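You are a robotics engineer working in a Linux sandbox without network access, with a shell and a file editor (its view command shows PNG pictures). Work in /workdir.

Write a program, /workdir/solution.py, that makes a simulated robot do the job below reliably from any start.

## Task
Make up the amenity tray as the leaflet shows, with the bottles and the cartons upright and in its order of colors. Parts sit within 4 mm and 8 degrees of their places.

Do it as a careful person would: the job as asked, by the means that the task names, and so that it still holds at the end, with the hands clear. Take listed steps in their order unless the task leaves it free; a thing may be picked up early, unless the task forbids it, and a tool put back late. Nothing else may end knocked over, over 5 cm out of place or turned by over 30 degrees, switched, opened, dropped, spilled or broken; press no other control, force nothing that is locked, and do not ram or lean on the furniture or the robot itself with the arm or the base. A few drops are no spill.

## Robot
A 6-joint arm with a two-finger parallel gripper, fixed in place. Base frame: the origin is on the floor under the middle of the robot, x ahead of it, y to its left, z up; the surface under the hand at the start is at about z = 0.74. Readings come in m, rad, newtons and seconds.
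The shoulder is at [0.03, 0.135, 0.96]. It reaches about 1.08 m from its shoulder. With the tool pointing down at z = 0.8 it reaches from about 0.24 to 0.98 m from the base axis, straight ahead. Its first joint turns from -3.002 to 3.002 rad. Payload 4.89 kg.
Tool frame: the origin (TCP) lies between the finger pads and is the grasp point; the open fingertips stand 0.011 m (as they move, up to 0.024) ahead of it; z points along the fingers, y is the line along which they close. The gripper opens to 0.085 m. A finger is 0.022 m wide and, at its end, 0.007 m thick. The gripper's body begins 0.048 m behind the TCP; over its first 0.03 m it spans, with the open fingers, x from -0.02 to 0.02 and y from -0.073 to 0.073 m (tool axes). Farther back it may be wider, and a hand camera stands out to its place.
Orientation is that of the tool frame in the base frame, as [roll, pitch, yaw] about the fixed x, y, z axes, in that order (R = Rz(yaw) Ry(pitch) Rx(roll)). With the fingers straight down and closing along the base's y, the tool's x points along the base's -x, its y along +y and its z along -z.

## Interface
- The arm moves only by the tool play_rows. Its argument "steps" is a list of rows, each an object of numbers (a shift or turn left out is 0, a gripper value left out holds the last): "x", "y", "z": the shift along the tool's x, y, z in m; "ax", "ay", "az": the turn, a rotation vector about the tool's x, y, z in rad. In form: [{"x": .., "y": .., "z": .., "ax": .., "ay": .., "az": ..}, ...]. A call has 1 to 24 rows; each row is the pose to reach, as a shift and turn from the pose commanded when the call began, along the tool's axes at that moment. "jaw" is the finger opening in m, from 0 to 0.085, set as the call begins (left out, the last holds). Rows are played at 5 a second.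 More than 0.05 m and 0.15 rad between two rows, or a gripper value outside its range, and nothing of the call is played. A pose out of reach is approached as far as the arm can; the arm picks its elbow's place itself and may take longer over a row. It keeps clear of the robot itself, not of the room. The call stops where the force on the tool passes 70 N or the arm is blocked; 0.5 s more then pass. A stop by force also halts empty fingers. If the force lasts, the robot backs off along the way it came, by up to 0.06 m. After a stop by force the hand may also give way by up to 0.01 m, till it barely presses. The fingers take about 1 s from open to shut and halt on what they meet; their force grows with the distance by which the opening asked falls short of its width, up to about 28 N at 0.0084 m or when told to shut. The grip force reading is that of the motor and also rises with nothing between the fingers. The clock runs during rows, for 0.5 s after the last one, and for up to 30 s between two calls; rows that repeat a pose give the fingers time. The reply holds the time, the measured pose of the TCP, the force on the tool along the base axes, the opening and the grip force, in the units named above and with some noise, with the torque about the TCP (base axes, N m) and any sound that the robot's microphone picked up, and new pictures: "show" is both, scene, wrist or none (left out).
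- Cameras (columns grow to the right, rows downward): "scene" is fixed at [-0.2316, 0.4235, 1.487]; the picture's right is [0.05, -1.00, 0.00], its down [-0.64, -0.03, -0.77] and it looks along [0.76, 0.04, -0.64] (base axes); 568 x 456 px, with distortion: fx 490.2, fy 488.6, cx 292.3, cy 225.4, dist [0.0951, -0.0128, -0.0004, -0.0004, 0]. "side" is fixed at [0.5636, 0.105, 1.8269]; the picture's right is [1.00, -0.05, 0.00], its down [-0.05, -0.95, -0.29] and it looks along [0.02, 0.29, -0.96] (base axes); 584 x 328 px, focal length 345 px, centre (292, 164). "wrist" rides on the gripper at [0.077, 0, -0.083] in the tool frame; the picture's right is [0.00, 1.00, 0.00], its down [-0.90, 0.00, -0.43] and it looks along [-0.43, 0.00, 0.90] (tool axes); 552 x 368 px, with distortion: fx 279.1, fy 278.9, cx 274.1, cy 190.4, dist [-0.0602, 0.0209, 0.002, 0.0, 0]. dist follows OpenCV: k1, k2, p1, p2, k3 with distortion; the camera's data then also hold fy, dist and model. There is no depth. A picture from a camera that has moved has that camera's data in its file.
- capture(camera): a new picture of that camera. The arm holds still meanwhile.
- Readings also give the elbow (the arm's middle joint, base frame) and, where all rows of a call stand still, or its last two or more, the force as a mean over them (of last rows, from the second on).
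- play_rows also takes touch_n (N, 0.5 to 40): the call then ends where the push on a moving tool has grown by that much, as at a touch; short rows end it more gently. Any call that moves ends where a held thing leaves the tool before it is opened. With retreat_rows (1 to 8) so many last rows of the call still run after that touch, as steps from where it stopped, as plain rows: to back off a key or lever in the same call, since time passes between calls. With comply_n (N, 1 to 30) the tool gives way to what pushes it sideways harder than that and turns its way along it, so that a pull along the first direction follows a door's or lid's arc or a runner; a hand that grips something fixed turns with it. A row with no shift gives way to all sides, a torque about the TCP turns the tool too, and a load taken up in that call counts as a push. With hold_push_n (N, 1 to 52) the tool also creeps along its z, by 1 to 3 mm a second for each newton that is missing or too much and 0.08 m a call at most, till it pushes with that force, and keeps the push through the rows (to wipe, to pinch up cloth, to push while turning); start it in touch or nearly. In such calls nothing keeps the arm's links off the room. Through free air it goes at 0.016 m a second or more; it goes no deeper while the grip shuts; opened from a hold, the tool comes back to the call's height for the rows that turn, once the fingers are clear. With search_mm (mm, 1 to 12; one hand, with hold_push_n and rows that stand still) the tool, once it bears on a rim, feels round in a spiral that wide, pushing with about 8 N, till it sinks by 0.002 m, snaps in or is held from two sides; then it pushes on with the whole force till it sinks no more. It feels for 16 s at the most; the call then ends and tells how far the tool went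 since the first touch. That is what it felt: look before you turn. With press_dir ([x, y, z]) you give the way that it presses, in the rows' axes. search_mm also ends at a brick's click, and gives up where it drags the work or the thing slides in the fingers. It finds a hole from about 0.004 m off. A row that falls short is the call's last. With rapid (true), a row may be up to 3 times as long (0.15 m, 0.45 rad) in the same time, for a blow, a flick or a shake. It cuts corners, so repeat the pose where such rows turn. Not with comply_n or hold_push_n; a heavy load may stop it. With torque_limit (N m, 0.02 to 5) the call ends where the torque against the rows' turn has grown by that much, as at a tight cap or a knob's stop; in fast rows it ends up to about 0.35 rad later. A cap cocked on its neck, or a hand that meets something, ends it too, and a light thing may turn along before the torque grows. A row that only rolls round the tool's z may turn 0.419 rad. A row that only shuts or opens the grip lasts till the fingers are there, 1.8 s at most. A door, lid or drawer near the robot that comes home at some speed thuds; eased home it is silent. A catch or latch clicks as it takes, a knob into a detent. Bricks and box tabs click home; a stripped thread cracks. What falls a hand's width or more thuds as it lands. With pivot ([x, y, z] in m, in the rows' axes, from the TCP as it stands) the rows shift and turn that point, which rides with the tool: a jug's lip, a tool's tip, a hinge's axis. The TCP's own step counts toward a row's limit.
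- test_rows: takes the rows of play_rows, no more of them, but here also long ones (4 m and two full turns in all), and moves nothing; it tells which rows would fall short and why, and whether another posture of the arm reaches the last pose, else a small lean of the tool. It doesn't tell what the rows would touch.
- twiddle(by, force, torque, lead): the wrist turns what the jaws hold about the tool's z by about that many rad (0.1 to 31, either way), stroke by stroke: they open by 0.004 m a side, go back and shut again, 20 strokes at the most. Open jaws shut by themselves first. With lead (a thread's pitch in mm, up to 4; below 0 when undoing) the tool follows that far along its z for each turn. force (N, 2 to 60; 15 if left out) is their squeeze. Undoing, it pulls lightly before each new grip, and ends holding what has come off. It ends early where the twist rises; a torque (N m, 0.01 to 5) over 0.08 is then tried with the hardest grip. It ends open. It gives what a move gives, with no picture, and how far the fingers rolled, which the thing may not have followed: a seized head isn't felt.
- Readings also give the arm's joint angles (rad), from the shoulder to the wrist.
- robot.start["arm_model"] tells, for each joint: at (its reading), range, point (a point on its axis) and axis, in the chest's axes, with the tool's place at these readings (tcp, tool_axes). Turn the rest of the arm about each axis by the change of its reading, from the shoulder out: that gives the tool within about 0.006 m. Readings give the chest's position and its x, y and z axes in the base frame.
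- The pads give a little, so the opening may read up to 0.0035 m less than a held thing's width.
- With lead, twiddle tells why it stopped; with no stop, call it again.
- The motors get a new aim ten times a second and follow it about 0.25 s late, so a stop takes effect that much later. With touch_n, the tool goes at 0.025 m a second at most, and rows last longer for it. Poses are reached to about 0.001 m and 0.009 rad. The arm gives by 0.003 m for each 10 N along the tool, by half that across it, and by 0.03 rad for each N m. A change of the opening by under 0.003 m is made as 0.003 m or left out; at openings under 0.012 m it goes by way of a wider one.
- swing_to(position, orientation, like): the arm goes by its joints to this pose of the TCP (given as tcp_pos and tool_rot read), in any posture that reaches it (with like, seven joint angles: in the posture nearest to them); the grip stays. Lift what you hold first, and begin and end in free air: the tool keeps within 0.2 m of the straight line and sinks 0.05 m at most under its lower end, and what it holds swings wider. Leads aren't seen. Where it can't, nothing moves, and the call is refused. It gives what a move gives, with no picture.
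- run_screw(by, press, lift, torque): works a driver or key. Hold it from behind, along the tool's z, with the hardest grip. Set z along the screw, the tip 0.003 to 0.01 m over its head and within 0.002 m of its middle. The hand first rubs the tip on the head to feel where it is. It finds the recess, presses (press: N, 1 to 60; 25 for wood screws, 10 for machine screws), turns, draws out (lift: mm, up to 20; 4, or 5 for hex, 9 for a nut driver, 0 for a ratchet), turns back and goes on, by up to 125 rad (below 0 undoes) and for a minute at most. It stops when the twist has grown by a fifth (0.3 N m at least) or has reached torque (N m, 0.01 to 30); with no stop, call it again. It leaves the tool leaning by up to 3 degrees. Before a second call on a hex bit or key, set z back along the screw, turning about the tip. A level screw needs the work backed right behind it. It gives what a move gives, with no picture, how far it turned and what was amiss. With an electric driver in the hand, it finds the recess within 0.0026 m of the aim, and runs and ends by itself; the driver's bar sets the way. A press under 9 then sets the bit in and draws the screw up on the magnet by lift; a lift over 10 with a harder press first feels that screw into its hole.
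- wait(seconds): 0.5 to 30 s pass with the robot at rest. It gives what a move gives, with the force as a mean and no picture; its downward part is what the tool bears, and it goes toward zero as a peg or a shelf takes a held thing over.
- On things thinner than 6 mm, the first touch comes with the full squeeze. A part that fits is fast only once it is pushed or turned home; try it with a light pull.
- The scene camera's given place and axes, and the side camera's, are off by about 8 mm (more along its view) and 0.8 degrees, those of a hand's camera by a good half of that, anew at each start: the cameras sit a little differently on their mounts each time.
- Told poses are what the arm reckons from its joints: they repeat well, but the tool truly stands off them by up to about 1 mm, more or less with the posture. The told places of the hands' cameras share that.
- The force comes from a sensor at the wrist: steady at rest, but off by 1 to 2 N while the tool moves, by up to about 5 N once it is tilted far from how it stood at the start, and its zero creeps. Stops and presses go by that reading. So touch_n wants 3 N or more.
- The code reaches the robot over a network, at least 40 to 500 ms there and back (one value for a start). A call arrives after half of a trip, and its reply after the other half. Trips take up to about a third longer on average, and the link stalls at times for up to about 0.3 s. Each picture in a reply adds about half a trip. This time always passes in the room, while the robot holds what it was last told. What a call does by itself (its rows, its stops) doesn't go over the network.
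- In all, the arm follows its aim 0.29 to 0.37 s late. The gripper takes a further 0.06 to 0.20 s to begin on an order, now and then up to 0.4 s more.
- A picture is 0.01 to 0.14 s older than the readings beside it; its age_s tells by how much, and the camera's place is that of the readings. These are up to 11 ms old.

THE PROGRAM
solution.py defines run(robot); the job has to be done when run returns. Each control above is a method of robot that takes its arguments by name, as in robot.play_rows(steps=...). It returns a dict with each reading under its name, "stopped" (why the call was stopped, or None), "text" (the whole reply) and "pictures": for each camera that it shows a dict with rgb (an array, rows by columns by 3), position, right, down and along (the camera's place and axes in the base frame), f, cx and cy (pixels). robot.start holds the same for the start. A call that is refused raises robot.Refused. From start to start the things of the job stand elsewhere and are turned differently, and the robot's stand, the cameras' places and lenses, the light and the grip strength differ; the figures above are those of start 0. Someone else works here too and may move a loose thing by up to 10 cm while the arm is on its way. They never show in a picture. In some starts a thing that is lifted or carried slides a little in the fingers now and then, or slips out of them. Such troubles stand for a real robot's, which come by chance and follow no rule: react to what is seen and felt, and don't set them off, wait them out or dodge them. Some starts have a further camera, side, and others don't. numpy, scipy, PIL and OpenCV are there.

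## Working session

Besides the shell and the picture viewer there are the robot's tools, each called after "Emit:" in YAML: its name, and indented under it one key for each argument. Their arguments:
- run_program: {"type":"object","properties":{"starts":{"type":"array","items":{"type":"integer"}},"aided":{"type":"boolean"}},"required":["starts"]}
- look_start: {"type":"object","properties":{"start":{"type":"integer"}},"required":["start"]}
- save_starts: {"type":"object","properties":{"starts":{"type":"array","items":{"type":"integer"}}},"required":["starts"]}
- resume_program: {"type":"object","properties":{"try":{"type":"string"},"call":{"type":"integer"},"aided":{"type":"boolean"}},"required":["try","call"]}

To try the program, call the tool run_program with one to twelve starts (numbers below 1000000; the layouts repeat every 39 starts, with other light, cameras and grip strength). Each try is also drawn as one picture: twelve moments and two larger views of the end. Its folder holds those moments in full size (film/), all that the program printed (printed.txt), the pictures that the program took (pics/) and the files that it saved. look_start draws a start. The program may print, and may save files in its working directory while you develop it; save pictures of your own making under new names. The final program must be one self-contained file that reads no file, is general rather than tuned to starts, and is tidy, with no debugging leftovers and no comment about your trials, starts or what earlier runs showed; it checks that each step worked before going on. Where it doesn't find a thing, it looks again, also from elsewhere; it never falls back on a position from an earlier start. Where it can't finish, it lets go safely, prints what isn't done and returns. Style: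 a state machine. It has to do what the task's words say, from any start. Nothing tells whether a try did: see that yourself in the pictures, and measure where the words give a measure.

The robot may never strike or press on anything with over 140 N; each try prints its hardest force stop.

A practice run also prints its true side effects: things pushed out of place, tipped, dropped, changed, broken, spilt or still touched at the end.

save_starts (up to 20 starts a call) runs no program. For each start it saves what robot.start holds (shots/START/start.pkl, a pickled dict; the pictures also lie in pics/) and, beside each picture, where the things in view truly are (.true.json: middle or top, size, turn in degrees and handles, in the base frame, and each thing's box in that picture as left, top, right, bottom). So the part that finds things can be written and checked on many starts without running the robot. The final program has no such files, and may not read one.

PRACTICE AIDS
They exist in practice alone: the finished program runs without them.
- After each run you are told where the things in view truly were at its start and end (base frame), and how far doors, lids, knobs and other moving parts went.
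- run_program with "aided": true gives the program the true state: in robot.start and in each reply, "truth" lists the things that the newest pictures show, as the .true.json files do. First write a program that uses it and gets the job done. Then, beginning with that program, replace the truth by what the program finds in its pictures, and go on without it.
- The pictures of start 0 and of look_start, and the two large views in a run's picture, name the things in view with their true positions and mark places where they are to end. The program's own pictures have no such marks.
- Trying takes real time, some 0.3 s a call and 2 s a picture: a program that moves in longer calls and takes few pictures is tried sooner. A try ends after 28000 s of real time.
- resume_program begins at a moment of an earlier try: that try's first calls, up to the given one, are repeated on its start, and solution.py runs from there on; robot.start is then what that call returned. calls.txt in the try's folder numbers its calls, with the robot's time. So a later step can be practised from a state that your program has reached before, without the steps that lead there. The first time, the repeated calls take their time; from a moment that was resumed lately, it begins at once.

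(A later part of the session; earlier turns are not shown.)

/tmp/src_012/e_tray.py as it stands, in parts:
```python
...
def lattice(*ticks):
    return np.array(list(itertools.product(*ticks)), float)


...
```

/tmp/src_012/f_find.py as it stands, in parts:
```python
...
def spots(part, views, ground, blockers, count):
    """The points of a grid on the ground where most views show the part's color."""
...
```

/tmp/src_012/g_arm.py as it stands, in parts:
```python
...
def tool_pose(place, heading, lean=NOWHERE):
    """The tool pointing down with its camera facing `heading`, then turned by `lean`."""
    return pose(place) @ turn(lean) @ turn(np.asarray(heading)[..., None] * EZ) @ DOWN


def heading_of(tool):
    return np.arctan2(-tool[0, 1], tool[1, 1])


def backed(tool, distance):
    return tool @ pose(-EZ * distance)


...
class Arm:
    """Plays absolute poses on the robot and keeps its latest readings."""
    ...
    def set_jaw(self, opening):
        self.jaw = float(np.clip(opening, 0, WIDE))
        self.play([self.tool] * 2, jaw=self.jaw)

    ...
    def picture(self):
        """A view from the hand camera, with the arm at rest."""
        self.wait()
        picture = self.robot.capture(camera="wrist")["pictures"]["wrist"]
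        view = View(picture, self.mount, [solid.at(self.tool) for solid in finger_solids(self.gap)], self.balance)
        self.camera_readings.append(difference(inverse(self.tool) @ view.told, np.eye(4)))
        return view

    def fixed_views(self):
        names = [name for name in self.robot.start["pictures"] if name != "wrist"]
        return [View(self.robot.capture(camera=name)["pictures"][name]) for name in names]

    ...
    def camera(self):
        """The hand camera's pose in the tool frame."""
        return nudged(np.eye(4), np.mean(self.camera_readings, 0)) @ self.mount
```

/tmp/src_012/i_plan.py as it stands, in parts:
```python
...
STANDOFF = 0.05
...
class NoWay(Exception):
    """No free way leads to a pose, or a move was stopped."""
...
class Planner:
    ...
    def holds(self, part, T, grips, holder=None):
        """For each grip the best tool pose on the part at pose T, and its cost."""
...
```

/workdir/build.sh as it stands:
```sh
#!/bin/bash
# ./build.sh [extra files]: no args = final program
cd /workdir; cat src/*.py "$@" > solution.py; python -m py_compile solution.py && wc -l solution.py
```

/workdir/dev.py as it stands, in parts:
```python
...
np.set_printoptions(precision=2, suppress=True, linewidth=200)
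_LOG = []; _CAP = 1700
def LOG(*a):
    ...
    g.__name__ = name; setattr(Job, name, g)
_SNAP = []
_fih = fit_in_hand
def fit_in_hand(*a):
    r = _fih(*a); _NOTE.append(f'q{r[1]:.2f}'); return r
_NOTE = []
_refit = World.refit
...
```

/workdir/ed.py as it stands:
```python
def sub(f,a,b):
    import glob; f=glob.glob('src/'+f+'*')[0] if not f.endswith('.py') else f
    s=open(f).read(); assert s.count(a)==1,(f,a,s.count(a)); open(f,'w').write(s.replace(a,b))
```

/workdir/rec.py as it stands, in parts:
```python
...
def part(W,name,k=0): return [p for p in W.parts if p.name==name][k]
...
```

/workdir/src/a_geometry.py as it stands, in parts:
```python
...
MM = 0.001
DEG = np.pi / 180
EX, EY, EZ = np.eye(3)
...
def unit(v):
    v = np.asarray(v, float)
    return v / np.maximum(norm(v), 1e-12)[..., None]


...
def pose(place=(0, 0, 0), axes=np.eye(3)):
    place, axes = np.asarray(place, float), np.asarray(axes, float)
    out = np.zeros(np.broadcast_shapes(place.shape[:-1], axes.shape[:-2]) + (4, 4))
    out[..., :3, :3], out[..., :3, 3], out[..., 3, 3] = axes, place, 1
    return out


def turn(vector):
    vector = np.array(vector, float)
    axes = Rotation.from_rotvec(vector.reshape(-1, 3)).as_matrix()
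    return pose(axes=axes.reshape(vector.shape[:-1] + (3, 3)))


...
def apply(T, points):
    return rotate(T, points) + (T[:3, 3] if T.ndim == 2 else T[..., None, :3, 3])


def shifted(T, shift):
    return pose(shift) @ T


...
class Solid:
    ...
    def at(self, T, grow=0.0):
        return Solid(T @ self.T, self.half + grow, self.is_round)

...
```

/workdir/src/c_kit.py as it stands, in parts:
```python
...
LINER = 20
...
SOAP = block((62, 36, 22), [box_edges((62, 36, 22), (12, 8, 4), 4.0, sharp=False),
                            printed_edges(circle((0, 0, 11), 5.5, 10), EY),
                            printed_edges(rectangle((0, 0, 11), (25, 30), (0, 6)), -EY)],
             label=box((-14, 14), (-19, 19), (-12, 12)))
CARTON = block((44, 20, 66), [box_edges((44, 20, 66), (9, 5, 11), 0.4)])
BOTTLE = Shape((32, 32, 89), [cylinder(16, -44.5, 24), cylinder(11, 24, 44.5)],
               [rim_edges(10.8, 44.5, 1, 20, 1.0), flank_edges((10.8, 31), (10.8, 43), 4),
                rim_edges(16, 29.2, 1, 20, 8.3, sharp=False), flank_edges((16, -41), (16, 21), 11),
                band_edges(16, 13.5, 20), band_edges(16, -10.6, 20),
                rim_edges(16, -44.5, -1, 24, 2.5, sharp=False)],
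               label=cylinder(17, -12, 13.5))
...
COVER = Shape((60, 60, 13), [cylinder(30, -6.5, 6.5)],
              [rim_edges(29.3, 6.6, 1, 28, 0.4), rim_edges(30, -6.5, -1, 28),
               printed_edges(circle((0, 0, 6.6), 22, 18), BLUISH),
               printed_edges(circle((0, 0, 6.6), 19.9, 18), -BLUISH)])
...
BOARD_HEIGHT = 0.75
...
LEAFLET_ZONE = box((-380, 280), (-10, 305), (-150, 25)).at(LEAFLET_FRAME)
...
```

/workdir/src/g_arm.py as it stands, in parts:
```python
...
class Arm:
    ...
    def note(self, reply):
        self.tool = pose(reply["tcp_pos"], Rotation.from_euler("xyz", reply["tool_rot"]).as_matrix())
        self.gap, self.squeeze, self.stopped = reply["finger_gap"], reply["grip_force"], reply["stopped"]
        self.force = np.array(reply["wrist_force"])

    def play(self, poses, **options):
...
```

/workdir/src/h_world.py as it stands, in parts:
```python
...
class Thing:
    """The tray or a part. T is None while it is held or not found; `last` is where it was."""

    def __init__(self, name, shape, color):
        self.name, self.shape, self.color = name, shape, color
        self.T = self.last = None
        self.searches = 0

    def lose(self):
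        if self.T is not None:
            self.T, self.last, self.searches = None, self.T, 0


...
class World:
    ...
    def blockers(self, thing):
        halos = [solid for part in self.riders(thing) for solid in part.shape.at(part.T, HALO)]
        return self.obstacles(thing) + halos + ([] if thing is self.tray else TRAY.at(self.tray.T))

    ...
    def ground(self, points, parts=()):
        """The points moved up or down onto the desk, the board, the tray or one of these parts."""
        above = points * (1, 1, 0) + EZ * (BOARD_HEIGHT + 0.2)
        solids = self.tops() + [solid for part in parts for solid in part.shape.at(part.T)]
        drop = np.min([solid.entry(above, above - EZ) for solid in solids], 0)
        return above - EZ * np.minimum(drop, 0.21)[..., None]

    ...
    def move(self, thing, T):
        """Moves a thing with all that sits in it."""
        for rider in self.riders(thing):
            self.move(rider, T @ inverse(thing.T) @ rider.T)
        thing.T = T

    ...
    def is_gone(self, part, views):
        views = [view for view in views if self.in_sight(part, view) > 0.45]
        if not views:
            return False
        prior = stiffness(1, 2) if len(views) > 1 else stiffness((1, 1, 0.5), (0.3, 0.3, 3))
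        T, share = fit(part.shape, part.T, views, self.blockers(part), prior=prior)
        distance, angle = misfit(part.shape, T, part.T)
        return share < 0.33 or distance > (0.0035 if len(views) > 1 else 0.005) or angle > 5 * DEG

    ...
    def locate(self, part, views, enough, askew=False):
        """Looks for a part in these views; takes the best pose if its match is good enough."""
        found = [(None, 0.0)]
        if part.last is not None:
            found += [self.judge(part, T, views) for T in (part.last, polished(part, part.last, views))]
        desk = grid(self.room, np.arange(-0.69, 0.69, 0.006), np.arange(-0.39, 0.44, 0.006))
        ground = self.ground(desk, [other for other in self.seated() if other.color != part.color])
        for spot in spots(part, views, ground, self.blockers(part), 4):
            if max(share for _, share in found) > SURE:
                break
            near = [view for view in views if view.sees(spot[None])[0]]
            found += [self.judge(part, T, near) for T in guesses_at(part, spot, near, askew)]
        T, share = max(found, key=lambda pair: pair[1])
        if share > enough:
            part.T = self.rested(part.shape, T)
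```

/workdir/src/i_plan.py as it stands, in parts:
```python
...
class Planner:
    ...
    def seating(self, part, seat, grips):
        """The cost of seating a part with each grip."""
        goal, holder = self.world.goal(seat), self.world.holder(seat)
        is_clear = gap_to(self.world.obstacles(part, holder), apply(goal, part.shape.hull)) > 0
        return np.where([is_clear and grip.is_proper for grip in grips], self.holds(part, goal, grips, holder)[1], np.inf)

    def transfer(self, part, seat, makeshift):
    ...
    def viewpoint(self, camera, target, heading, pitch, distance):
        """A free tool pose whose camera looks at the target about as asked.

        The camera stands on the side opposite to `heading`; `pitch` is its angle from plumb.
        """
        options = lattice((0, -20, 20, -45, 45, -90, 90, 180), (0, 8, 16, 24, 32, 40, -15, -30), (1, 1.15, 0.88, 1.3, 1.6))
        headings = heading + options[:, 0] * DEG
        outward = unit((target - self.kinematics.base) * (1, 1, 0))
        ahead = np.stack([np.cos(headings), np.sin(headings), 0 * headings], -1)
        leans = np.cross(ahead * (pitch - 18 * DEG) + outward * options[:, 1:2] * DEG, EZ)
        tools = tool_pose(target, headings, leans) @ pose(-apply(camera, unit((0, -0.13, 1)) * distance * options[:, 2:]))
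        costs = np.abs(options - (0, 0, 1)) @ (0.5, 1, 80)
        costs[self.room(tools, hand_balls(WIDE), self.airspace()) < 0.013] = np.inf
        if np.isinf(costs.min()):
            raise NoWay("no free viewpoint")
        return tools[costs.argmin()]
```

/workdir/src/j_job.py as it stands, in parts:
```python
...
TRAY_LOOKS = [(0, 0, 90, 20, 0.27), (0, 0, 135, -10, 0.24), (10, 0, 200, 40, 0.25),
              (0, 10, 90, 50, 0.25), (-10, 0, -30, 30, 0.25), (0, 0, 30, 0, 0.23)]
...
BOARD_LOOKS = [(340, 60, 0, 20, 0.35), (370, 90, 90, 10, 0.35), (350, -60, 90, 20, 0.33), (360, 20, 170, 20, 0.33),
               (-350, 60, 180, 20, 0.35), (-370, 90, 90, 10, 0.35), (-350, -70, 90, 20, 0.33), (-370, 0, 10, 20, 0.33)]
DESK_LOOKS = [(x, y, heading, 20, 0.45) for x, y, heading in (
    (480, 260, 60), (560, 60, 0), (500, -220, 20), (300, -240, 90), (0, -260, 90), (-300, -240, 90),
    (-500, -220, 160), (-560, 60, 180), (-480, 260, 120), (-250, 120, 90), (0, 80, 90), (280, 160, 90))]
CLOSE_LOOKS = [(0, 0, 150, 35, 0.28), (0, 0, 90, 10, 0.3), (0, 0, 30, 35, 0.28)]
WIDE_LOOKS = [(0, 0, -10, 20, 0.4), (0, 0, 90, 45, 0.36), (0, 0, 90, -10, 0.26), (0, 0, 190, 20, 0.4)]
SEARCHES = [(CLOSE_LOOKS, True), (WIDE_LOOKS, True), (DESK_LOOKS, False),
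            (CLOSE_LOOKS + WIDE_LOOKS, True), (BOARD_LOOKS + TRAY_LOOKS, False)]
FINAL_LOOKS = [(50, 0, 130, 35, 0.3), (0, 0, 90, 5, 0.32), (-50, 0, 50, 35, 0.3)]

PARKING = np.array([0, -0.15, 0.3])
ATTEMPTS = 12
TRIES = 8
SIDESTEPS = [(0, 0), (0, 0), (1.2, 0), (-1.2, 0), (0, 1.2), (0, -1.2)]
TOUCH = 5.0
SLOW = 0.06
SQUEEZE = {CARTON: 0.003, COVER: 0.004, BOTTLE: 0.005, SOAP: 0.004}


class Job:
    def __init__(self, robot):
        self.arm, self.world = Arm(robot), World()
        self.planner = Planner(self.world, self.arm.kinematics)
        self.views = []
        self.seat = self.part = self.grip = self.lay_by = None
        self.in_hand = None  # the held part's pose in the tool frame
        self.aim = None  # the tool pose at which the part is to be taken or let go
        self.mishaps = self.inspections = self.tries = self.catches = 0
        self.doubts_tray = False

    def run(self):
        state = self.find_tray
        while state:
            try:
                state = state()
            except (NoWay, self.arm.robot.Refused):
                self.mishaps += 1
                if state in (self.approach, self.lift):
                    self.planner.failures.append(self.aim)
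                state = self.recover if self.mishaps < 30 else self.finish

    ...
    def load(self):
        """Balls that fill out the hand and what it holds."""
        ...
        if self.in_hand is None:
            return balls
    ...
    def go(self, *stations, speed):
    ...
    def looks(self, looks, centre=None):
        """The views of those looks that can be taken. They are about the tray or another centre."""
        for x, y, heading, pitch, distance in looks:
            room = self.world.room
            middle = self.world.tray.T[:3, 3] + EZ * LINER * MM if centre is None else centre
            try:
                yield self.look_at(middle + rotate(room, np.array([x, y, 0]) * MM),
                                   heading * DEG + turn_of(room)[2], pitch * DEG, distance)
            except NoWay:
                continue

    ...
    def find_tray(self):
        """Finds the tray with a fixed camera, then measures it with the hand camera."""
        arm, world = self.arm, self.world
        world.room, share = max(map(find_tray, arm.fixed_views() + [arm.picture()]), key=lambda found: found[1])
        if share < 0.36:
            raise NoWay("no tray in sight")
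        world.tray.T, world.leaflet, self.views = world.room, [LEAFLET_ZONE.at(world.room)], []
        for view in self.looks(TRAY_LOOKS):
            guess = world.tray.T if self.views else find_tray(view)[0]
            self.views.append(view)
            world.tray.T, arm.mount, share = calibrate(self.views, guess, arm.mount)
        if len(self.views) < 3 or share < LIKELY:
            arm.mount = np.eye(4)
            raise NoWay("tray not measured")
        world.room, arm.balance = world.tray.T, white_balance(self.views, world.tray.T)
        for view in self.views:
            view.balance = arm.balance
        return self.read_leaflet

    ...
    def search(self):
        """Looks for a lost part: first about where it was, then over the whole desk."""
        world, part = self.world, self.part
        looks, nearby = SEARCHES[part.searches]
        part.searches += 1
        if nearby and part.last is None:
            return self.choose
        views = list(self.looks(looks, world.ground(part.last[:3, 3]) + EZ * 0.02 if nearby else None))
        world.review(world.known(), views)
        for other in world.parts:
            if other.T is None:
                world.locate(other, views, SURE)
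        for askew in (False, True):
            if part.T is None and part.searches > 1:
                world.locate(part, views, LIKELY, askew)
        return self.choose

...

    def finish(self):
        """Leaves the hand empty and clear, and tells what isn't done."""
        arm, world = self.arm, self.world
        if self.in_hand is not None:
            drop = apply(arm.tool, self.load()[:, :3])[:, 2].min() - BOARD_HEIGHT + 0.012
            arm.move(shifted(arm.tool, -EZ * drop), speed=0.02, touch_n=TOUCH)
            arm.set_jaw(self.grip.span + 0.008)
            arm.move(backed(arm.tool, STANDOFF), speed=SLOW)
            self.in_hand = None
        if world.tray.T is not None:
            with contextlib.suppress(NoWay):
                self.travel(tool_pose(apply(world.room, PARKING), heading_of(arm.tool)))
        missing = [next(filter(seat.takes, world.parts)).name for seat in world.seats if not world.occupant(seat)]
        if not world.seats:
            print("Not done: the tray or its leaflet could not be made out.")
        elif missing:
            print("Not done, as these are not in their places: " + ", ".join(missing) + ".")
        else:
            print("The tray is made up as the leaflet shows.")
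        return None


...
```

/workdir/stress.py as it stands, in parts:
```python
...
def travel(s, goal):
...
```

Emit:
run_program:
  starts: [124,125,131,132,134,137,122,126]
  aided: true

```text
start 124: the program ran to its end; ended at 1067 s after 533 calls; force stops 0; side effects: none; picture: runs/013_start124/film.png
truly, at the start (base frame, m): bamboo bottle stand middle [0.401, 0.771, 0.766], turned 42.0 degrees; guest shampoo bottle middle [0.416, 0.694, 0.794], turned -175.0 degrees; guest conditioner bottle middle [0.259, 0.694, 0.794], turned -22.0 degrees; guest body wash bottle middle [0.311, 0.655, 0.794], turned 69.0 degrees; guest lotion bottle middle [0.382, 0.644, 0.794], turned -125.0 degrees; soap saucer middle [0.158, 0.595, 0.759], turned -32.0 degrees; wrapped soap middle [0.302, 0.493, 0.761], turned -45.0 degrees; frosted rinsing glass middle [0.791, 0.355, 0.79], turned -143.0 degrees; glass cover middle [0.708, 0.27, 0.756], turned -100.0 degrees; frosted rinsing glass middle [0.881, 0.262, 0.79], turned -79.0 degrees; glass cover middle [0.764, 0.104, 0.756], turned 66.0 degrees; dental kit carton middle [0.913, 0.14, 0.75], turned -130.0 degrees; shower cap carton middle [0.597, 0.138, 0.783], turned 68.0 degrees; cotton pad carton middle [0.671, 0.142, 0.783], turned -45.0 degrees; amenity tray middle [0.516, 0.396, 0.762], turned -45.0 degrees; amenity board middle [0.534, 0.414, 0.745], turned -45.0 degrees
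truly, at the end (base frame, m): bamboo bottle stand middle [0.504, 0.48, 0.772], turned -45.0 degrees; guest shampoo bottle middle [0.459, 0.524, 0.806], turned 79.0 degrees; guest conditioner bottle middle [0.489, 0.495, 0.806], turned -57.0 degrees; guest body wash bottle middle [0.519, 0.464, 0.806], turned 15.0 degrees; guest lotion bottle middle [0.548, 0.434, 0.806], turned -94.0 degrees; soap saucer middle [0.414, 0.434, 0.772], turned -45.0 degrees; wrapped soap middle [0.415, 0.434, 0.784], turned 135.0 degrees; frosted rinsing glass middle [0.59, 0.39, 0.796], turned -143.0 degrees; glass cover middle [0.591, 0.39, 0.831], turned -49.0 degrees; frosted rinsing glass middle [0.637, 0.342, 0.796], turned -115.0 degrees; glass cover middle [0.637, 0.342, 0.831], turned 72.0 degrees; dental kit carton middle [0.483, 0.364, 0.789], turned -45.0 degrees; shower cap carton middle [0.524, 0.323, 0.789], turned -45.0 degrees; cotton pad carton middle [0.565, 0.281, 0.789], turned 135.0 degrees; amenity tray middle [0.516, 0.396, 0.762], turned -45.0 degrees; amenity board middle [0.534, 0.414, 0.745], turned -45.0 degrees
The tray is made up as the leaflet shows.

start 125: the program ran to its end; ended at 1088 s after 612 calls; force stops 0; side effects: gt saucer was dropped, not set down; gt bottle2 was dropped, not set down; picture: runs/013_start125/film.png
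truly, at the start (base frame, m): bamboo bottle stand middle [0.37, 0.891, 0.765], turned -80.0 degrees; guest shampoo bottle middle [0.267, 0.697, 0.794], turned 179.0 degrees; guest conditioner bottle middle [0.25, 0.809, 0.794], turned -59.0 degrees; guest body wash bottle middle [0.213, 0.759, 0.794], turned 48.0 degrees; guest lotion bottle middle [0.361, 0.714, 0.794], turned -45.0 degrees; soap saucer middle [0.099, 0.658, 0.755], turned 125.0 degrees; wrapped soap middle [0.267, 0.599, 0.761], turned -45.0 degrees; frosted rinsing glass middle [0.747, 0.402, 0.79], turned 44.0 degrees; glass cover middle [0.664, 0.325, 0.756], turned 103.0 degrees; frosted rinsing glass middle [0.859, 0.37, 0.79], turned -160.0 degrees; glass cover middle [0.781, 0.281, 0.756], turned 53.0 degrees; dental kit carton middle [0.713, 0.24, 0.783], turned 102.0 degrees; shower cap carton middle [0.563, 0.273, 0.783], turned -108.0 degrees; cotton pad carton middle [0.605, 0.231, 0.783], turned 23.0 degrees; amenity tray middle [0.481, 0.502, 0.762], turned -45.0 degrees; amenity board middle [0.499, 0.52, 0.745], turned -45.0 degrees
truly, at the end (base frame, m): bamboo bottle stand middle [0.468, 0.585, 0.772], turned -45.0 degrees; guest shampoo bottle middle [0.424, 0.63, 0.806], turned -176.0 degrees; guest conditioner bottle middle [0.454, 0.6, 0.806], turned 11.0 degrees; guest body wash bottle middle [-0.099, 0.892, 0.756], turned 146.0 degrees; guest lotion bottle middle [0.513, 0.54, 0.806], turned 71.0 degrees; soap saucer middle [0.38, 0.541, 0.772], turned 135.0 degrees; wrapped soap middle [0.38, 0.542, 0.784], turned 135.0 degrees; frosted rinsing glass middle [0.555, 0.497, 0.796], turned -60.0 degrees; glass cover middle [0.556, 0.497, 0.831], turned 169.0 degrees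; frosted rinsing glass middle [0.603, 0.449, 0.796], turned -141.0 degrees; glass cover middle [0.604, 0.449, 0.831], turned 174.0 degrees; dental kit carton middle [0.448, 0.469, 0.789], turned 135.0 degrees; shower cap carton middle [0.489, 0.429, 0.789], turned 135.0 degrees; cotton pad carton middle [0.53, 0.387, 0.789], turned 135.0 degrees; amenity tray middle [0.481, 0.502, 0.762], turned -45.0 degrees; amenity board middle [0.499, 0.52, 0.745], turned -45.0 degrees
Not done, as these are not in their places: green bottle.

start 131: the program ran to its end; ended at 835 s after 435 calls; force stops 0; side effects: none; picture: runs/013_start131/film.png
truly, at the start (base frame, m): bamboo bottle stand middle [0.732, 0.255, 0.766], turned -90.0 degrees; guest shampoo bottle middle [0.566, 0.213, 0.794], turned 128.0 degrees; guest conditioner bottle middle [0.661, 0.257, 0.794], turned 54.0 degrees; guest body wash bottle middle [0.596, 0.268, 0.794], turned 6.0 degrees; guest lotion bottle middle [0.66, 0.2, 0.794], turned -90.0 degrees; soap saucer middle [0.449, 0.335, 0.757], turned 67.0 degrees; wrapped soap middle [0.475, 0.197, 0.761], turned 151.0 degrees; frosted rinsing glass middle [0.762, -0.274, 0.79], turned -179.0 degrees; glass cover middle [0.663, -0.29, 0.756], turned -156.0 degrees; frosted rinsing glass middle [0.756, -0.378, 0.79], turned 56.0 degrees; glass cover middle [0.589, -0.426, 0.756], turned -114.0 degrees; dental kit carton middle [0.67, -0.384, 0.783], turned 6.0 degrees; shower cap carton middle [0.495, -0.277, 0.783], turned 6.0 degrees; cotton pad carton middle [0.58, -0.259, 0.783], turned 160.0 degrees; amenity tray middle [0.595, -0.035, 0.762], turned -90.0 degrees; amenity board middle [0.62, -0.035, 0.745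], turned -90.0 degrees
truly, at the end (base frame, m): bamboo bottle stand middle [0.645, 0.034, 0.772], turned -90.0 degrees; guest shampoo bottle middle [0.645, 0.097, 0.806], turned 178.0 degrees; guest conditioner bottle middle [0.644, 0.055, 0.806], turned 21.0 degrees; guest body wash bottle middle [0.645, 0.013, 0.806], turned -24.0 degrees; guest lotion bottle middle [0.645, -0.029, 0.806], turned -135.0 degrees; soap saucer middle [0.551, 0.066, 0.772], turned 90.0 degrees; wrapped soap middle [0.55, 0.066, 0.784], turned -90.0 degrees; frosted rinsing glass middle [0.644, -0.092, 0.796], turned 62.0 degrees; glass cover middle [0.644, -0.091, 0.831], turned 3.0 degrees; frosted rinsing glass middle [0.642, -0.159, 0.796], turned -58.0 degrees; glass cover middle [0.643, -0.159, 0.831], turned -82.0 degrees; dental kit carton middle [0.549, -0.034, 0.789], turned -90.0 degrees; shower cap carton middle [0.55, -0.094, 0.789], turned -90.0 degrees; cotton pad carton middle [0.548, -0.15, 0.789], turned 90.0 degrees; amenity tray middle [0.595, -0.035, 0.762], turned -90.0 degrees; amenity board middle [0.62, -0.035, 0.745], turned -90.0 degrees
The tray is made up as the leaflet shows.

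start 132: the program ran to its end; ended at 996 s after 497 calls; force stops 0; side effects: none; picture: runs/013_start132/film.png
truly, at the start (base frame, m): bamboo bottle stand middle [0.424, 0.728, 0.766], turned -79.0 degrees; guest shampoo bottle middle [0.392, 0.602, 0.794], turned 153.0 degrees; guest conditioner bottle middle [0.357, 0.647, 0.794], turned -45.0 degrees; guest body wash bottle middle [0.328, 0.561, 0.794], turned -66.0 degrees; guest lotion bottle middle [0.419, 0.54, 0.794], turned -121.0 degrees; soap saucer middle [0.223, 0.532, 0.759], turned -36.0 degrees; wrapped soap middle [0.311, 0.461, 0.761], turned -14.0 degrees; frosted rinsing glass middle [0.806, 0.29, 0.79], turned -45.0 degrees; glass cover middle [0.739, 0.223, 0.756], turned -45.0 degrees; frosted rinsing glass middle [0.978, 0.191, 0.785], turned -8.0 degrees; glass cover middle [0.843, 0.212, 0.756], turned 145.0 degrees; dental kit carton middle [0.786, 0.086, 0.783], turned 97.0 degrees; shower cap carton middle [0.616, 0.139, 0.783], turned -152.0 degrees; cotton pad carton middle [0.706, 0.107, 0.783], turned -45.0 degrees
truly, at the end (base frame, m): bamboo bottle stand middle [0.537, 0.443, 0.772], turned -45.0 degrees; guest shampoo bottle middle [0.492, 0.488, 0.806], turned -133.0 degrees; guest conditioner bottle middle [0.522, 0.458, 0.806], turned -13.0 degrees; guest body wash bottle middle [0.552, 0.428, 0.806], turned -125.0 degrees; guest lotion bottle middle [0.582, 0.399, 0.806], turned -158.0 degrees; soap saucer middle [0.448, 0.4, 0.772], turned 135.0 degrees; wrapped soap middle [0.448, 0.4, 0.784], turned 135.0 degrees; frosted rinsing glass middle [0.625, 0.353, 0.796], turned 174.0 degrees; glass cover middle [0.625, 0.353, 0.831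], turned 174.0 degrees; frosted rinsing glass middle [0.672, 0.307, 0.796], turned 150.0 degrees; glass cover middle [0.672, 0.308, 0.831], turned -9.0 degrees; dental kit carton middle [0.518, 0.328, 0.789], turned 135.0 degrees; shower cap carton middle [0.558, 0.287, 0.789], turned 135.0 degrees; cotton pad carton middle [0.6, 0.245, 0.789], turned -44.0 degrees; amenity tray middle [0.551, 0.36, 0.762], turned -45.0 degrees; amenity board middle [0.569, 0.378, 0.745], turned -45.0 degrees
The tray is made up as the leaflet shows.

start 134: the program ran to its end; ended at 1129 s after 559 calls; force stops 0; side effects: none; picture: runs/013_start134/film.png
truly, at the start (base frame, m): bamboo bottle stand middle [0.479, 0.698, 0.766], turned -45.0 degrees; guest shampoo bottle middle [0.351, 0.568, 0.794], turned 172.0 degrees; guest conditioner bottle middle [0.303, 0.624, 0.794], turned -82.0 degrees; guest body wash bottle middle [0.351, 0.718, 0.794], turned 180.0 degrees; guest lotion bottle middle [0.416, 0.632, 0.794], turned 18.0 degrees; soap saucer middle [0.271, 0.477, 0.755], turned 24.0 degrees; wrapped soap middle [0.373, 0.493, 0.761], turned -45.0 degrees; frosted rinsing glass middle [0.835, 0.333, 0.79], turned -78.0 degrees; glass cover middle [0.774, 0.258, 0.756], turned -45.0 degrees; frosted rinsing glass middle [0.913, 0.275, 0.79], turned 101.0 degrees; glass cover middle [0.846, 0.137, 0.756], turned -65.0 degrees; dental kit carton middle [0.843, 0.024, 0.75], turned -143.0 degrees; shower cap carton middle [0.697, 0.173, 0.783], turned 112.0 degrees; cotton pad carton middle [0.54, 0.257, 0.783], turned -35.0 degrees; amenity tray middle [0.587, 0.396, 0.762], turned -45.0 degrees; amenity board middle [0.605, 0.414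, 0.745], turned -45.0 degrees
truly, at the end (base frame, m): bamboo bottle stand middle [0.574, 0.48, 0.772], turned -45.0 degrees; guest shampoo bottle middle [0.53, 0.524, 0.806], turned 96.0 degrees; guest conditioner bottle middle [0.559, 0.493, 0.806], turned 22.0 degrees; guest body wash bottle middle [0.589, 0.464, 0.806], turned -70.0 degrees; guest lotion bottle middle [0.619, 0.435, 0.806], turned 139.0 degrees; soap saucer middle [0.485, 0.437, 0.772], turned -45.0 degrees; wrapped soap middle [0.485, 0.436, 0.784], turned -45.0 degrees; frosted rinsing glass middle [0.661, 0.39, 0.796], turned -27.0 degrees; glass cover middle [0.661, 0.39, 0.831], turned 15.0 degrees; frosted rinsing glass middle [0.708, 0.342, 0.796], turned -121.0 degrees; glass cover middle [0.708, 0.342, 0.831], turned -29.0 degrees; dental kit carton middle [0.553, 0.364, 0.789], turned 135.0 degrees; shower cap carton middle [0.595, 0.323, 0.789], turned -44.0 degrees; cotton pad carton middle [0.635, 0.281, 0.789], turned 135.0 degrees; amenity tray middle [0.587, 0.396, 0.762], turned -45.0 degrees; amenity board middle [0.605, 0.414, 0.745], turned -45.0 degrees
The tray is made up as the leaflet shows.

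start 137: the program ran to its end; ended at 932 s after 489 calls; force stops 0; side effects: none; picture: runs/013_start137/film.png
truly, at the start (base frame, m): bamboo bottle stand middle [0.408, 0.698, 0.766], turned -45.0 degrees; guest shampoo bottle middle [0.308, 0.59, 0.794], turned -109.0 degrees; guest conditioner bottle middle [0.296, 0.7, 0.794], turned 115.0 degrees; guest body wash bottle middle [0.369, 0.659, 0.794], turned -148.0 degrees; guest lotion bottle middle [0.396, 0.608, 0.794], turned -45.0 degrees; soap saucer middle [0.18, 0.635, 0.758], turned 26.0 degrees; wrapped soap middle [0.302, 0.493, 0.761], turned -45.0 degrees; frosted rinsing glass middle [0.829, 0.332, 0.79], turned -63.0 degrees; glass cover middle [0.704, 0.258, 0.756], turned -45.0 degrees; frosted rinsing glass middle [0.907, 0.243, 0.79], turned -43.0 degrees; glass cover middle [0.762, 0.123, 0.756], turned 79.0 degrees; dental kit carton middle [0.865, 0.186, 0.783], turned 122.0 degrees; shower cap carton middle [0.615, 0.157, 0.783], turned -144.0 degrees; cotton pad carton middle [0.779, 0.28, 0.783], turned -58.0 degrees; amenity tray middle [0.516, 0.396, 0.762], turned -45.0 degrees; amenity board middle [0.534, 0.414, 0.745], turned -45.0 degrees
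truly, at the end (base frame, m): bamboo bottle stand middle [0.504, 0.48, 0.772], turned 135.0 degrees; guest shampoo bottle middle [0.459, 0.525, 0.806], turned 62.0 degrees; guest conditioner bottle middle [0.489, 0.494, 0.806], turned -34.0 degrees; guest body wash bottle middle [0.518, 0.466, 0.806], turned -123.0 degrees; guest lotion bottle middle [0.549, 0.437, 0.806], turned 170.0 degrees; soap saucer middle [0.414, 0.436, 0.772], turned -45.0 degrees; wrapped soap middle [0.414, 0.435, 0.784], turned 135.0 degrees; frosted rinsing glass middle [0.59, 0.39, 0.796], turned 42.0 degrees; glass cover middle [0.591, 0.39, 0.831], turned 81.0 degrees; frosted rinsing glass middle [0.637, 0.342, 0.796], turned -137.0 degrees; glass cover middle [0.637, 0.343, 0.831], turned -6.0 degrees; dental kit carton middle [0.483, 0.363, 0.789], turned 135.0 degrees; shower cap carton middle [0.526, 0.322, 0.789], turned 135.0 degrees; cotton pad carton middle [0.566, 0.28, 0.789], turned 135.0 degrees; amenity tray middle [0.516, 0.396, 0.762], turned -45.0 degrees; amenity board middle [0.534, 0.414, 0.745], turned -45.0 degrees
The tray is made up as the leaflet shows.

start 122: the program ran to its end; ended at 997 s after 475 calls; force stops 0; side effects: none; picture: runs/013_start122/film.png
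truly, at the start (base frame, m): bamboo bottle stand middle [0.346, 0.803, 0.766], turned 128.0 degrees; guest shampoo bottle middle [0.326, 0.607, 0.794], turned -127.0 degrees; guest conditioner bottle middle [0.32, 0.706, 0.794], turned -91.0 degrees; guest body wash bottle middle [0.209, 0.652, 0.794], turned 7.0 degrees; guest lotion bottle middle [0.327, 0.403, 0.794], turned -137.0 degrees; soap saucer middle [0.107, 0.57, 0.755], turned 32.0 degrees; wrapped soap middle [0.235, 0.519, 0.761], turned -64.0 degrees; frosted rinsing glass middle [0.781, 0.36, 0.79], turned 163.0 degrees; glass cover middle [0.646, 0.279, 0.756], turned -109.0 degrees; frosted rinsing glass middle [0.857, 0.262, 0.79], turned -180.0 degrees; glass cover middle [0.807, 0.176, 0.754], turned -17.0 degrees; dental kit carton middle [0.697, 0.14, 0.783], turned 130.0 degrees; shower cap carton middle [0.574, 0.198, 0.783], turned 50.0 degrees; cotton pad carton middle [0.636, 0.177, 0.783], turned -45.0 degrees
truly, at the end (base frame, m): bamboo bottle stand middle [0.468, 0.514, 0.772], turned 135.0 degrees; guest shampoo bottle middle [0.423, 0.559, 0.806], turned 107.0 degrees; guest conditioner bottle middle [0.452, 0.528, 0.806], turned 93.0 degrees; guest body wash bottle middle [0.483, 0.499, 0.806], turned 111.0 degrees; guest lotion bottle middle [0.512, 0.471, 0.806], turned 157.0 degrees; soap saucer middle [0.378, 0.471, 0.772], turned 135.0 degrees; wrapped soap middle [0.378, 0.471, 0.784], turned -45.0 degrees; frosted rinsing glass middle [0.554, 0.424, 0.796], turned 103.0 degrees; glass cover middle [0.554, 0.424, 0.831], turned 135.0 degrees; frosted rinsing glass middle [0.602, 0.378, 0.796], turned 51.0 degrees; glass cover middle [0.602, 0.378, 0.831], turned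 -16.0 degrees; dental kit carton middle [0.448, 0.398, 0.789], turned -45.0 degrees; shower cap carton middle [0.488, 0.358, 0.789], turned 135.0 degrees; cotton pad carton middle [0.53, 0.317, 0.789], turned -45.0 degrees; amenity tray middle [0.481, 0.431, 0.762], turned -45.0 degrees; amenity board middle [0.498, 0.449, 0.745], turned -45.0 degrees
The tray is made up as the leaflet shows.

start 126: the program ran to its end; ended at 1108 s after 575 calls; force stops 0; side effects: none; picture: runs/013_start126/film.png
truly, at the start (base frame, m): bamboo bottle stand middle [0.402, 0.752, 0.766], turned -22.0 degrees; guest shampoo bottle middle [0.346, 0.559, 0.794], turned -45.0 degrees; guest conditioner bottle middle [0.317, 0.665, 0.794], turned 101.0 degrees; guest body wash bottle middle [0.27, 0.7, 0.794], turned -44.0 degrees; guest lotion bottle middle [0.38, 0.595, 0.794], turned 45.0 degrees; soap saucer middle [0.171, 0.522, 0.755], turned -37.0 degrees; wrapped soap middle [0.298, 0.512, 0.761], turned 9.0 degrees; frosted rinsing glass middle [0.797, 0.317, 0.79], turned 40.0 degrees; glass cover middle [0.704, 0.258, 0.756], turned -45.0 degrees; frosted rinsing glass middle [0.853, 0.22, 0.79], turned 144.0 degrees; glass cover middle [0.789, 0.157, 0.756], turned 50.0 degrees; dental kit carton middle [0.767, 0.088, 0.783], turned -62.0 degrees; shower cap carton middle [0.616, 0.218, 0.783], turned 46.0 degrees; cotton pad carton middle [0.626, 0.141, 0.783], turned 50.0 degrees; amenity tray middle [0.516, 0.396, 0.762], turned -45.0 degrees; amenity board middle [0.534, 0.414, 0.745], turned -45.0 degrees
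truly, at the end (base frame, m): bamboo bottle stand middle [0.503, 0.479, 0.772], turned -45.0 degrees; guest shampoo bottle middle [0.457, 0.524, 0.806], turned 165.0 degrees; guest conditioner bottle middle [0.488, 0.494, 0.806], turned -175.0 degrees; guest body wash bottle middle [0.518, 0.464, 0.806], turned -151.0 degrees; guest lotion bottle middle [0.547, 0.434, 0.806], turned -77.0 degrees; soap saucer middle [0.414, 0.435, 0.772], turned 135.0 degrees; wrapped soap middle [0.414, 0.435, 0.784], turned 135.0 degrees; frosted rinsing glass middle [0.591, 0.389, 0.796], turned -115.0 degrees; glass cover middle [0.591, 0.388, 0.831], turned -122.0 degrees; frosted rinsing glass middle [0.638, 0.341, 0.796], turned 177.0 degrees; glass cover middle [0.638, 0.341, 0.831], turned -61.0 degrees; dental kit carton middle [0.484, 0.363, 0.789], turned -45.0 degrees; shower cap carton middle [0.524, 0.323, 0.789], turned -45.0 degrees; cotton pad carton middle [0.566, 0.281, 0.789], turned 135.0 degrees; amenity tray middle [0.516, 0.396, 0.762], turned -45.0 degrees; amenity board middle [0.534, 0.414, 0.745], turned -45.0 degrees
The tray is made up as the leaflet shows.
```

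```bash
cd /workdir
python lg.py '013*t125' | grep -E 'DROP|NOPLAN' | cut -c1-900; grep -c DROP runs/013*/log.txt | tr '\n' ' '; grep -h -A3 DROP runs/013*/log.txt | grep 'search>' | sed -E 's/^[0-9]+ t[0-9]+ search>choose //; s/ +/ /g; s/( 0\.[0-9]{2})+$//' | cut -c1-90; grep -E "LEANT|Trace|check>choose FAIL" runs/013*/log.txt | cut -c1-100; grep -h -c "set_down>carry" runs/013*/log.txt | tr '\n' ' '
```

```text
114 green bottle at [-371 -8 44 0 0 36] w32 c0.5 tilt0 <DROP [-148.   33.  164.]> |124 carry>NOWAY dropped |128 recover>choose  |S129 green bottle #1 none |S139 green bottle #2 none |S151 green bottle #3 none |S187 green bottle #4 none |S208 green bottle #5 [-687 -134 6 87 25 -6] moved 599.6 q0.71
251 NOPLAN  LOST ['green bottle'] |S251 green bottle #1 [-686 -133 6 87 24 -7] moved 1.0 q0.82
260 NOPLAN  LOST ['green bottle'] |S260 green bottle #1 [-687 -133 6 85 34 -17] moved 0.9 q0.83
269 NOPLAN  LOST ['green bottle'] |S269 green bottle #1 [-687 -133 6 85 34 -17] moved 0.3 q0.83
323 glass at [361 173 40 0 0 59] w54 c0.5 tilt0 <DROP [281. 130. 160.]> THUD |333 carry>NOWAY dropped |336 recover>choose  |S337 glass #1 [263 65 32 -11 -103 126] moved 141.9 q0.81
437 saucer at [-381 -159 5 -2 -18 170] w56 c1.5 tilt12 <DROP [-329. -138.  133.]> |447 carry>NOWAY dropped |450 recover>choose  |S452 saucer #1 [-325 -147 7 3 -16 163] moved 137.3 q0.88
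462 saucer at [-325 -147 7 3 -16 163] w56 c1.5 tilt11 <DROP [-240. -109.  133.]> |472 carry>NOWAY dropped |475 recover>choose  |S477 saucer #1 [-250 -125 21 19 -26 108] moved 117.5 q0.91
532 blue carton at [350 -22 33 0 0 147] w20 c0.5 tilt0 <DROP [ -0. -45. 152.]> THUD |542 carry>NOWAY dropped |545 recover>choose  |S547 blue carton #1 [0 -46 39 0 0 -180] moved 84.0 q0.77
runs/013_start122/log.txt:2 runs/013_start124/log.txt:1 runs/013_start125/log.txt:5 runs/013_start126/log.txt:5 runs/013_start131/log.txt:1 runs/013_start132/log.txt:2 runs/013_start134/log.txt:4 runs/013_start137/log.txt:3 soap #1 [-99.8 -40.9 35.2 0.5 -21.6 178.3] moved 47.6
white bottle #1 [-383.7 -8.2 16.1 89.4 -30.4 -51.1] moved 184.7
green bottle #1 none
saucer #1 [-324.6 -147.3 6.6 3.2 -15.6 163.2] moved 137.3
saucer #1 [-249.6 -124.8 20.9 19.3 -26.4 108.4] moved 117.5
white bottle #1 [-73.6 -30.4 34.6 92.7 24.6 20.7] moved 225.5
glass cover #1 [ 230.2 49.9 6.5 -166.3 -69. 0.1] moved 151.3
pink bottle #1 none
pink bottle #1 [-6.7 49.3 56.5 0. 0. 41.3] moved 109.0
glass cover #1 [72.6 48.9 92.4 0. -0. 53.9] moved 39.4
glass cover #1 [56.6 47.9 81.5 0. 0. 39.5] moved 50.0
glass cover #1 [124.2 47.6 81.4 0. 0. 35.9] moved 51.1
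bottle stand #1 [-64. 49.5 28.8 -7.8 -0.5 179.7] moved 77.0
bottle stand #1 [ -67.6 49.9 22. -0. -0.1 -179.8] moved 54.4
3 8 4 2 8 7 11 9 
```

```bash
cd /workdir && python - <<'E'
from ed import sub
sub('g_arm','''        self.force = np.array(reply["wrist_force"])
''','')
sub('dev.py','''_SNAP = []
''','''_SNAP = []
_note = Arm.note
def _nt(s, r): _note(s, r); s.force = np.array(r['wrist_force'])
Arm.note = _nt
''')
sub('h_world','''    """The tray or a part. T is None while it is held or not found; `last` is where it was."""
''','''    """The tray or a part. T is None while it is held or not found.

    `last` is the pose that it had, `glimpse` a place where its color was seen since.
    """
''')
sub('h_world','''        self.T = self.last = None
''','''        self.T = self.last = self.glimpse = None
''')
sub('h_world','''        found = [(None, 0.0)]
''','''        if not views:
            return
        found = [(None, 0.0)]
''')
sub('h_world','''        for spot in spots(part, views, ground, self.blockers(part), 4):
''','''        places = spots(part, views, ground, self.blockers(part), 4)
        part.glimpse = places[0] if places else None
        for spot in places:
''')
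sub('j_job','''SEARCHES = [(CLOSE_LOOKS, True), (WIDE_LOOKS, True), (DESK_LOOKS, False),
            (CLOSE_LOOKS + WIDE_LOOKS, True), (BOARD_LOOKS + TRAY_LOOKS, False)]
''','''SEARCHES = [(CLOSE_LOOKS, "last"), (WIDE_LOOKS, "last"), (DESK_LOOKS, "tray"), (CLOSE_LOOKS, "glimpse"),
            (CLOSE_LOOKS + WIDE_LOOKS, "last"), (BOARD_LOOKS + TRAY_LOOKS, "tray"),
            (CLOSE_LOOKS + WIDE_LOOKS, "glimpse")]
''')
sub('j_job','''        looks, nearby = SEARCHES[part.searches]
        part.searches += 1
        if nearby and part.last is None:
            return self.choose
        views = list(self.looks(looks, world.ground(part.last[:3, 3]) + EZ * 0.02 if nearby else None))
''','''        looks, about = SEARCHES[part.searches]
        part.searches += 1
        last = None if part.last is None else part.last[:3, 3]
        centre = {"last": last, "glimpse": part.glimpse, "tray": world.tray.T[:3, 3]}[about]
        if centre is None:
            return self.choose
        views = list(self.looks(looks, centre))
''')
sub('j_job','''        """The views of those looks that can be taken. They are about the tray or another centre."""
        for x, y, heading, pitch, distance in looks:
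            room = self.world.room
            middle = self.world.tray.T[:3, 3] + EZ * LINER * MM if centre is None else centre
''','''        """The views of those looks that can be taken. They are about the tray or another centre."""
        for x, y, heading, pitch, distance in looks:
            room, place = self.world.room, self.world.tray.T[:3, 3] if centre is None else centre
            middle = np.array([*place[:2], BOARD_HEIGHT + LINER * MM])
''')
sub('j_job','''        """Looks for a lost part: first about where it was, then over the whole desk."""
''','''        """Looks for a lost part: about where it was, over the whole desk, and where it was glimpsed."""
''')
sub('j_job','''        if share < 0.36:
            raise NoWay("no tray in sight")
''','''        if share < 0.36:
            bearing = next(self.bearings) * DEG
            self.go(tool_pose(apply(turn(EZ * bearing), LOOKOUT), bearing), speed=0.15)
            raise NoWay("no tray in sight")
''')
sub('j_job','''        """Finds the tray with a fixed camera, then measures it with the hand camera."""
''','''        """Finds the tray with any camera, else moves on to look again; then measures it from close by."""
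''')
sub('j_job','''        self.doubts_tray = False

    def run(self):''','''        self.doubts_tray = False
        self.bearings = itertools.cycle((45, 0, -30, 15, 75))

    def run(self):''')
sub('j_job','''PARKING = np.array([0, -0.15, 0.3])
ATTEMPTS = 12
TRIES = 8
SIDESTEPS = [(0, 0), (0, 0), (1.2, 0), (-1.2, 0), (0, 1.2), (0, -1.2)]
TOUCH = 5.0
SLOW = 0.06
SQUEEZE = {CARTON: 0.003, COVER: 0.004, BOTTLE: 0.005, SOAP: 0.004}
''','''LOOKOUT = np.array([0.53, 0, 1.12])  # from the robot's foot
PARKING = np.array([0, -0.15, 0.3])  # from the tray
ATTEMPTS = 12  # moves for one seat
TRIES = 8  # line-ups in one hold
MISHAPS = 40  # in the whole job
SIDESTEPS = [(0, 0), (0, 0), (1.2, 0), (-1.2, 0), (0, 1.2), (0, -1.2)]  # mm, by the number of catches
TOUCH = 5.0  # N
SLOW = 0.06  # m/s
SQUEEZE = {CARTON: 0.003, COVER: 0.004, BOTTLE: 0.005, SOAP: 0.004}  # m under the part's width
''')
sub('j_job','self.mishaps < 30','self.mishaps < MISHAPS')
sub('j_job','''    def finish(self):
        """Leaves the hand empty and clear, and tells what isn't done."""
        arm, world = self.arm, self.world
        if self.in_hand is not None:
            drop = apply(arm.tool, self.load()[:, :3])[:, 2].min() - BOARD_HEIGHT + 0.012
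            arm.move(shifted(arm.tool, -EZ * drop), speed=0.02, touch_n=TOUCH)
            arm.set_jaw(self.grip.span + 0.008)
            arm.move(backed(arm.tool, STANDOFF), speed=SLOW)
            self.in_hand = None
        if world.tray.T is not None:
            with contextlib.suppress(NoWay):
                self.travel(tool_pose(apply(world.room, PARKING), heading_of(arm.tool)))
        missing''','''    def finish(self):
        """Leaves the hand empty and clear."""
        arm, world = self.arm, self.world
        with contextlib.suppress(NoWay, arm.robot.Refused):
            if self.in_hand is not None:
                height = apply(arm.tool, self.load()[:, :3])[:, 2].min() - BOARD_HEIGHT + 0.012
                arm.move(shifted(arm.tool, -EZ * height), speed=0.02, touch_n=TOUCH)
                arm.set_jaw(self.grip.span + 0.008)
                self.in_hand = None
                arm.move(backed(arm.tool, STANDOFF), speed=SLOW)
            if world.tray.T is not None:
                self.travel(tool_pose(apply(world.room, PARKING), heading_of(arm.tool)))
        return self.report

    def report(self):
        world = self.world
        missing''')
sub('j_job','''        world.room, share = max(map(find_tray, arm.fixed_views() + [arm.picture()]), key=lambda found: found[1])
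''','''        tray, share = max(map(find_tray, arm.fixed_views() + [arm.picture()]), key=lambda found: found[1])
''')
sub('j_job','''        world.tray.T, world.leaflet, self.views = world.room, [LEAFLET_ZONE.at(world.room)], []
''','''        world.room = world.tray.T = tray
        world.leaflet, self.views = [LEAFLET_ZONE.at(tray)], []
''')
sub('i_plan','''        return np.where([is_clear and grip.is_proper for grip in grips], self.holds(part, goal, grips, holder)[1], np.inf)
''','''        usable = [is_clear and grip.is_proper for grip in grips]
        return np.where(usable, self.holds(part, goal, grips, holder)[1], np.inf)
''')
sub('i_plan','''        options = lattice((0, -20, 20, -45, 45, -90, 90, 180), (0, 8, 16, 24, 32, 40, -15, -30), (1, 1.15, 0.88, 1.3, 1.6))
''','''        options = lattice((0, -20, 20, -45, 45, -90, 90, 180), (0, 8, 16, 24, 32, 40, -15, -30),
                          (1, 1.15, 0.88, 1.3, 1.6))
''')
sub('i_plan','''        tools = tool_pose(target, headings, leans) @ pose(-apply(camera, unit((0, -0.13, 1)) * distance * options[:, 2:]))
''','''        sights = apply(camera, unit((0, -0.13, 1)) * distance * options[:, 2:])
        tools = tool_pose(target, headings, leans) @ pose(-sights)
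''')
E
awk 'length>120{print FILENAME": "FNR": "length}' src/*.py; sed -i 's/_CAP = 1700/_CAP = 2600/' dev.py; ./build.sh dev.py
```

```text
1948 solution.py
```

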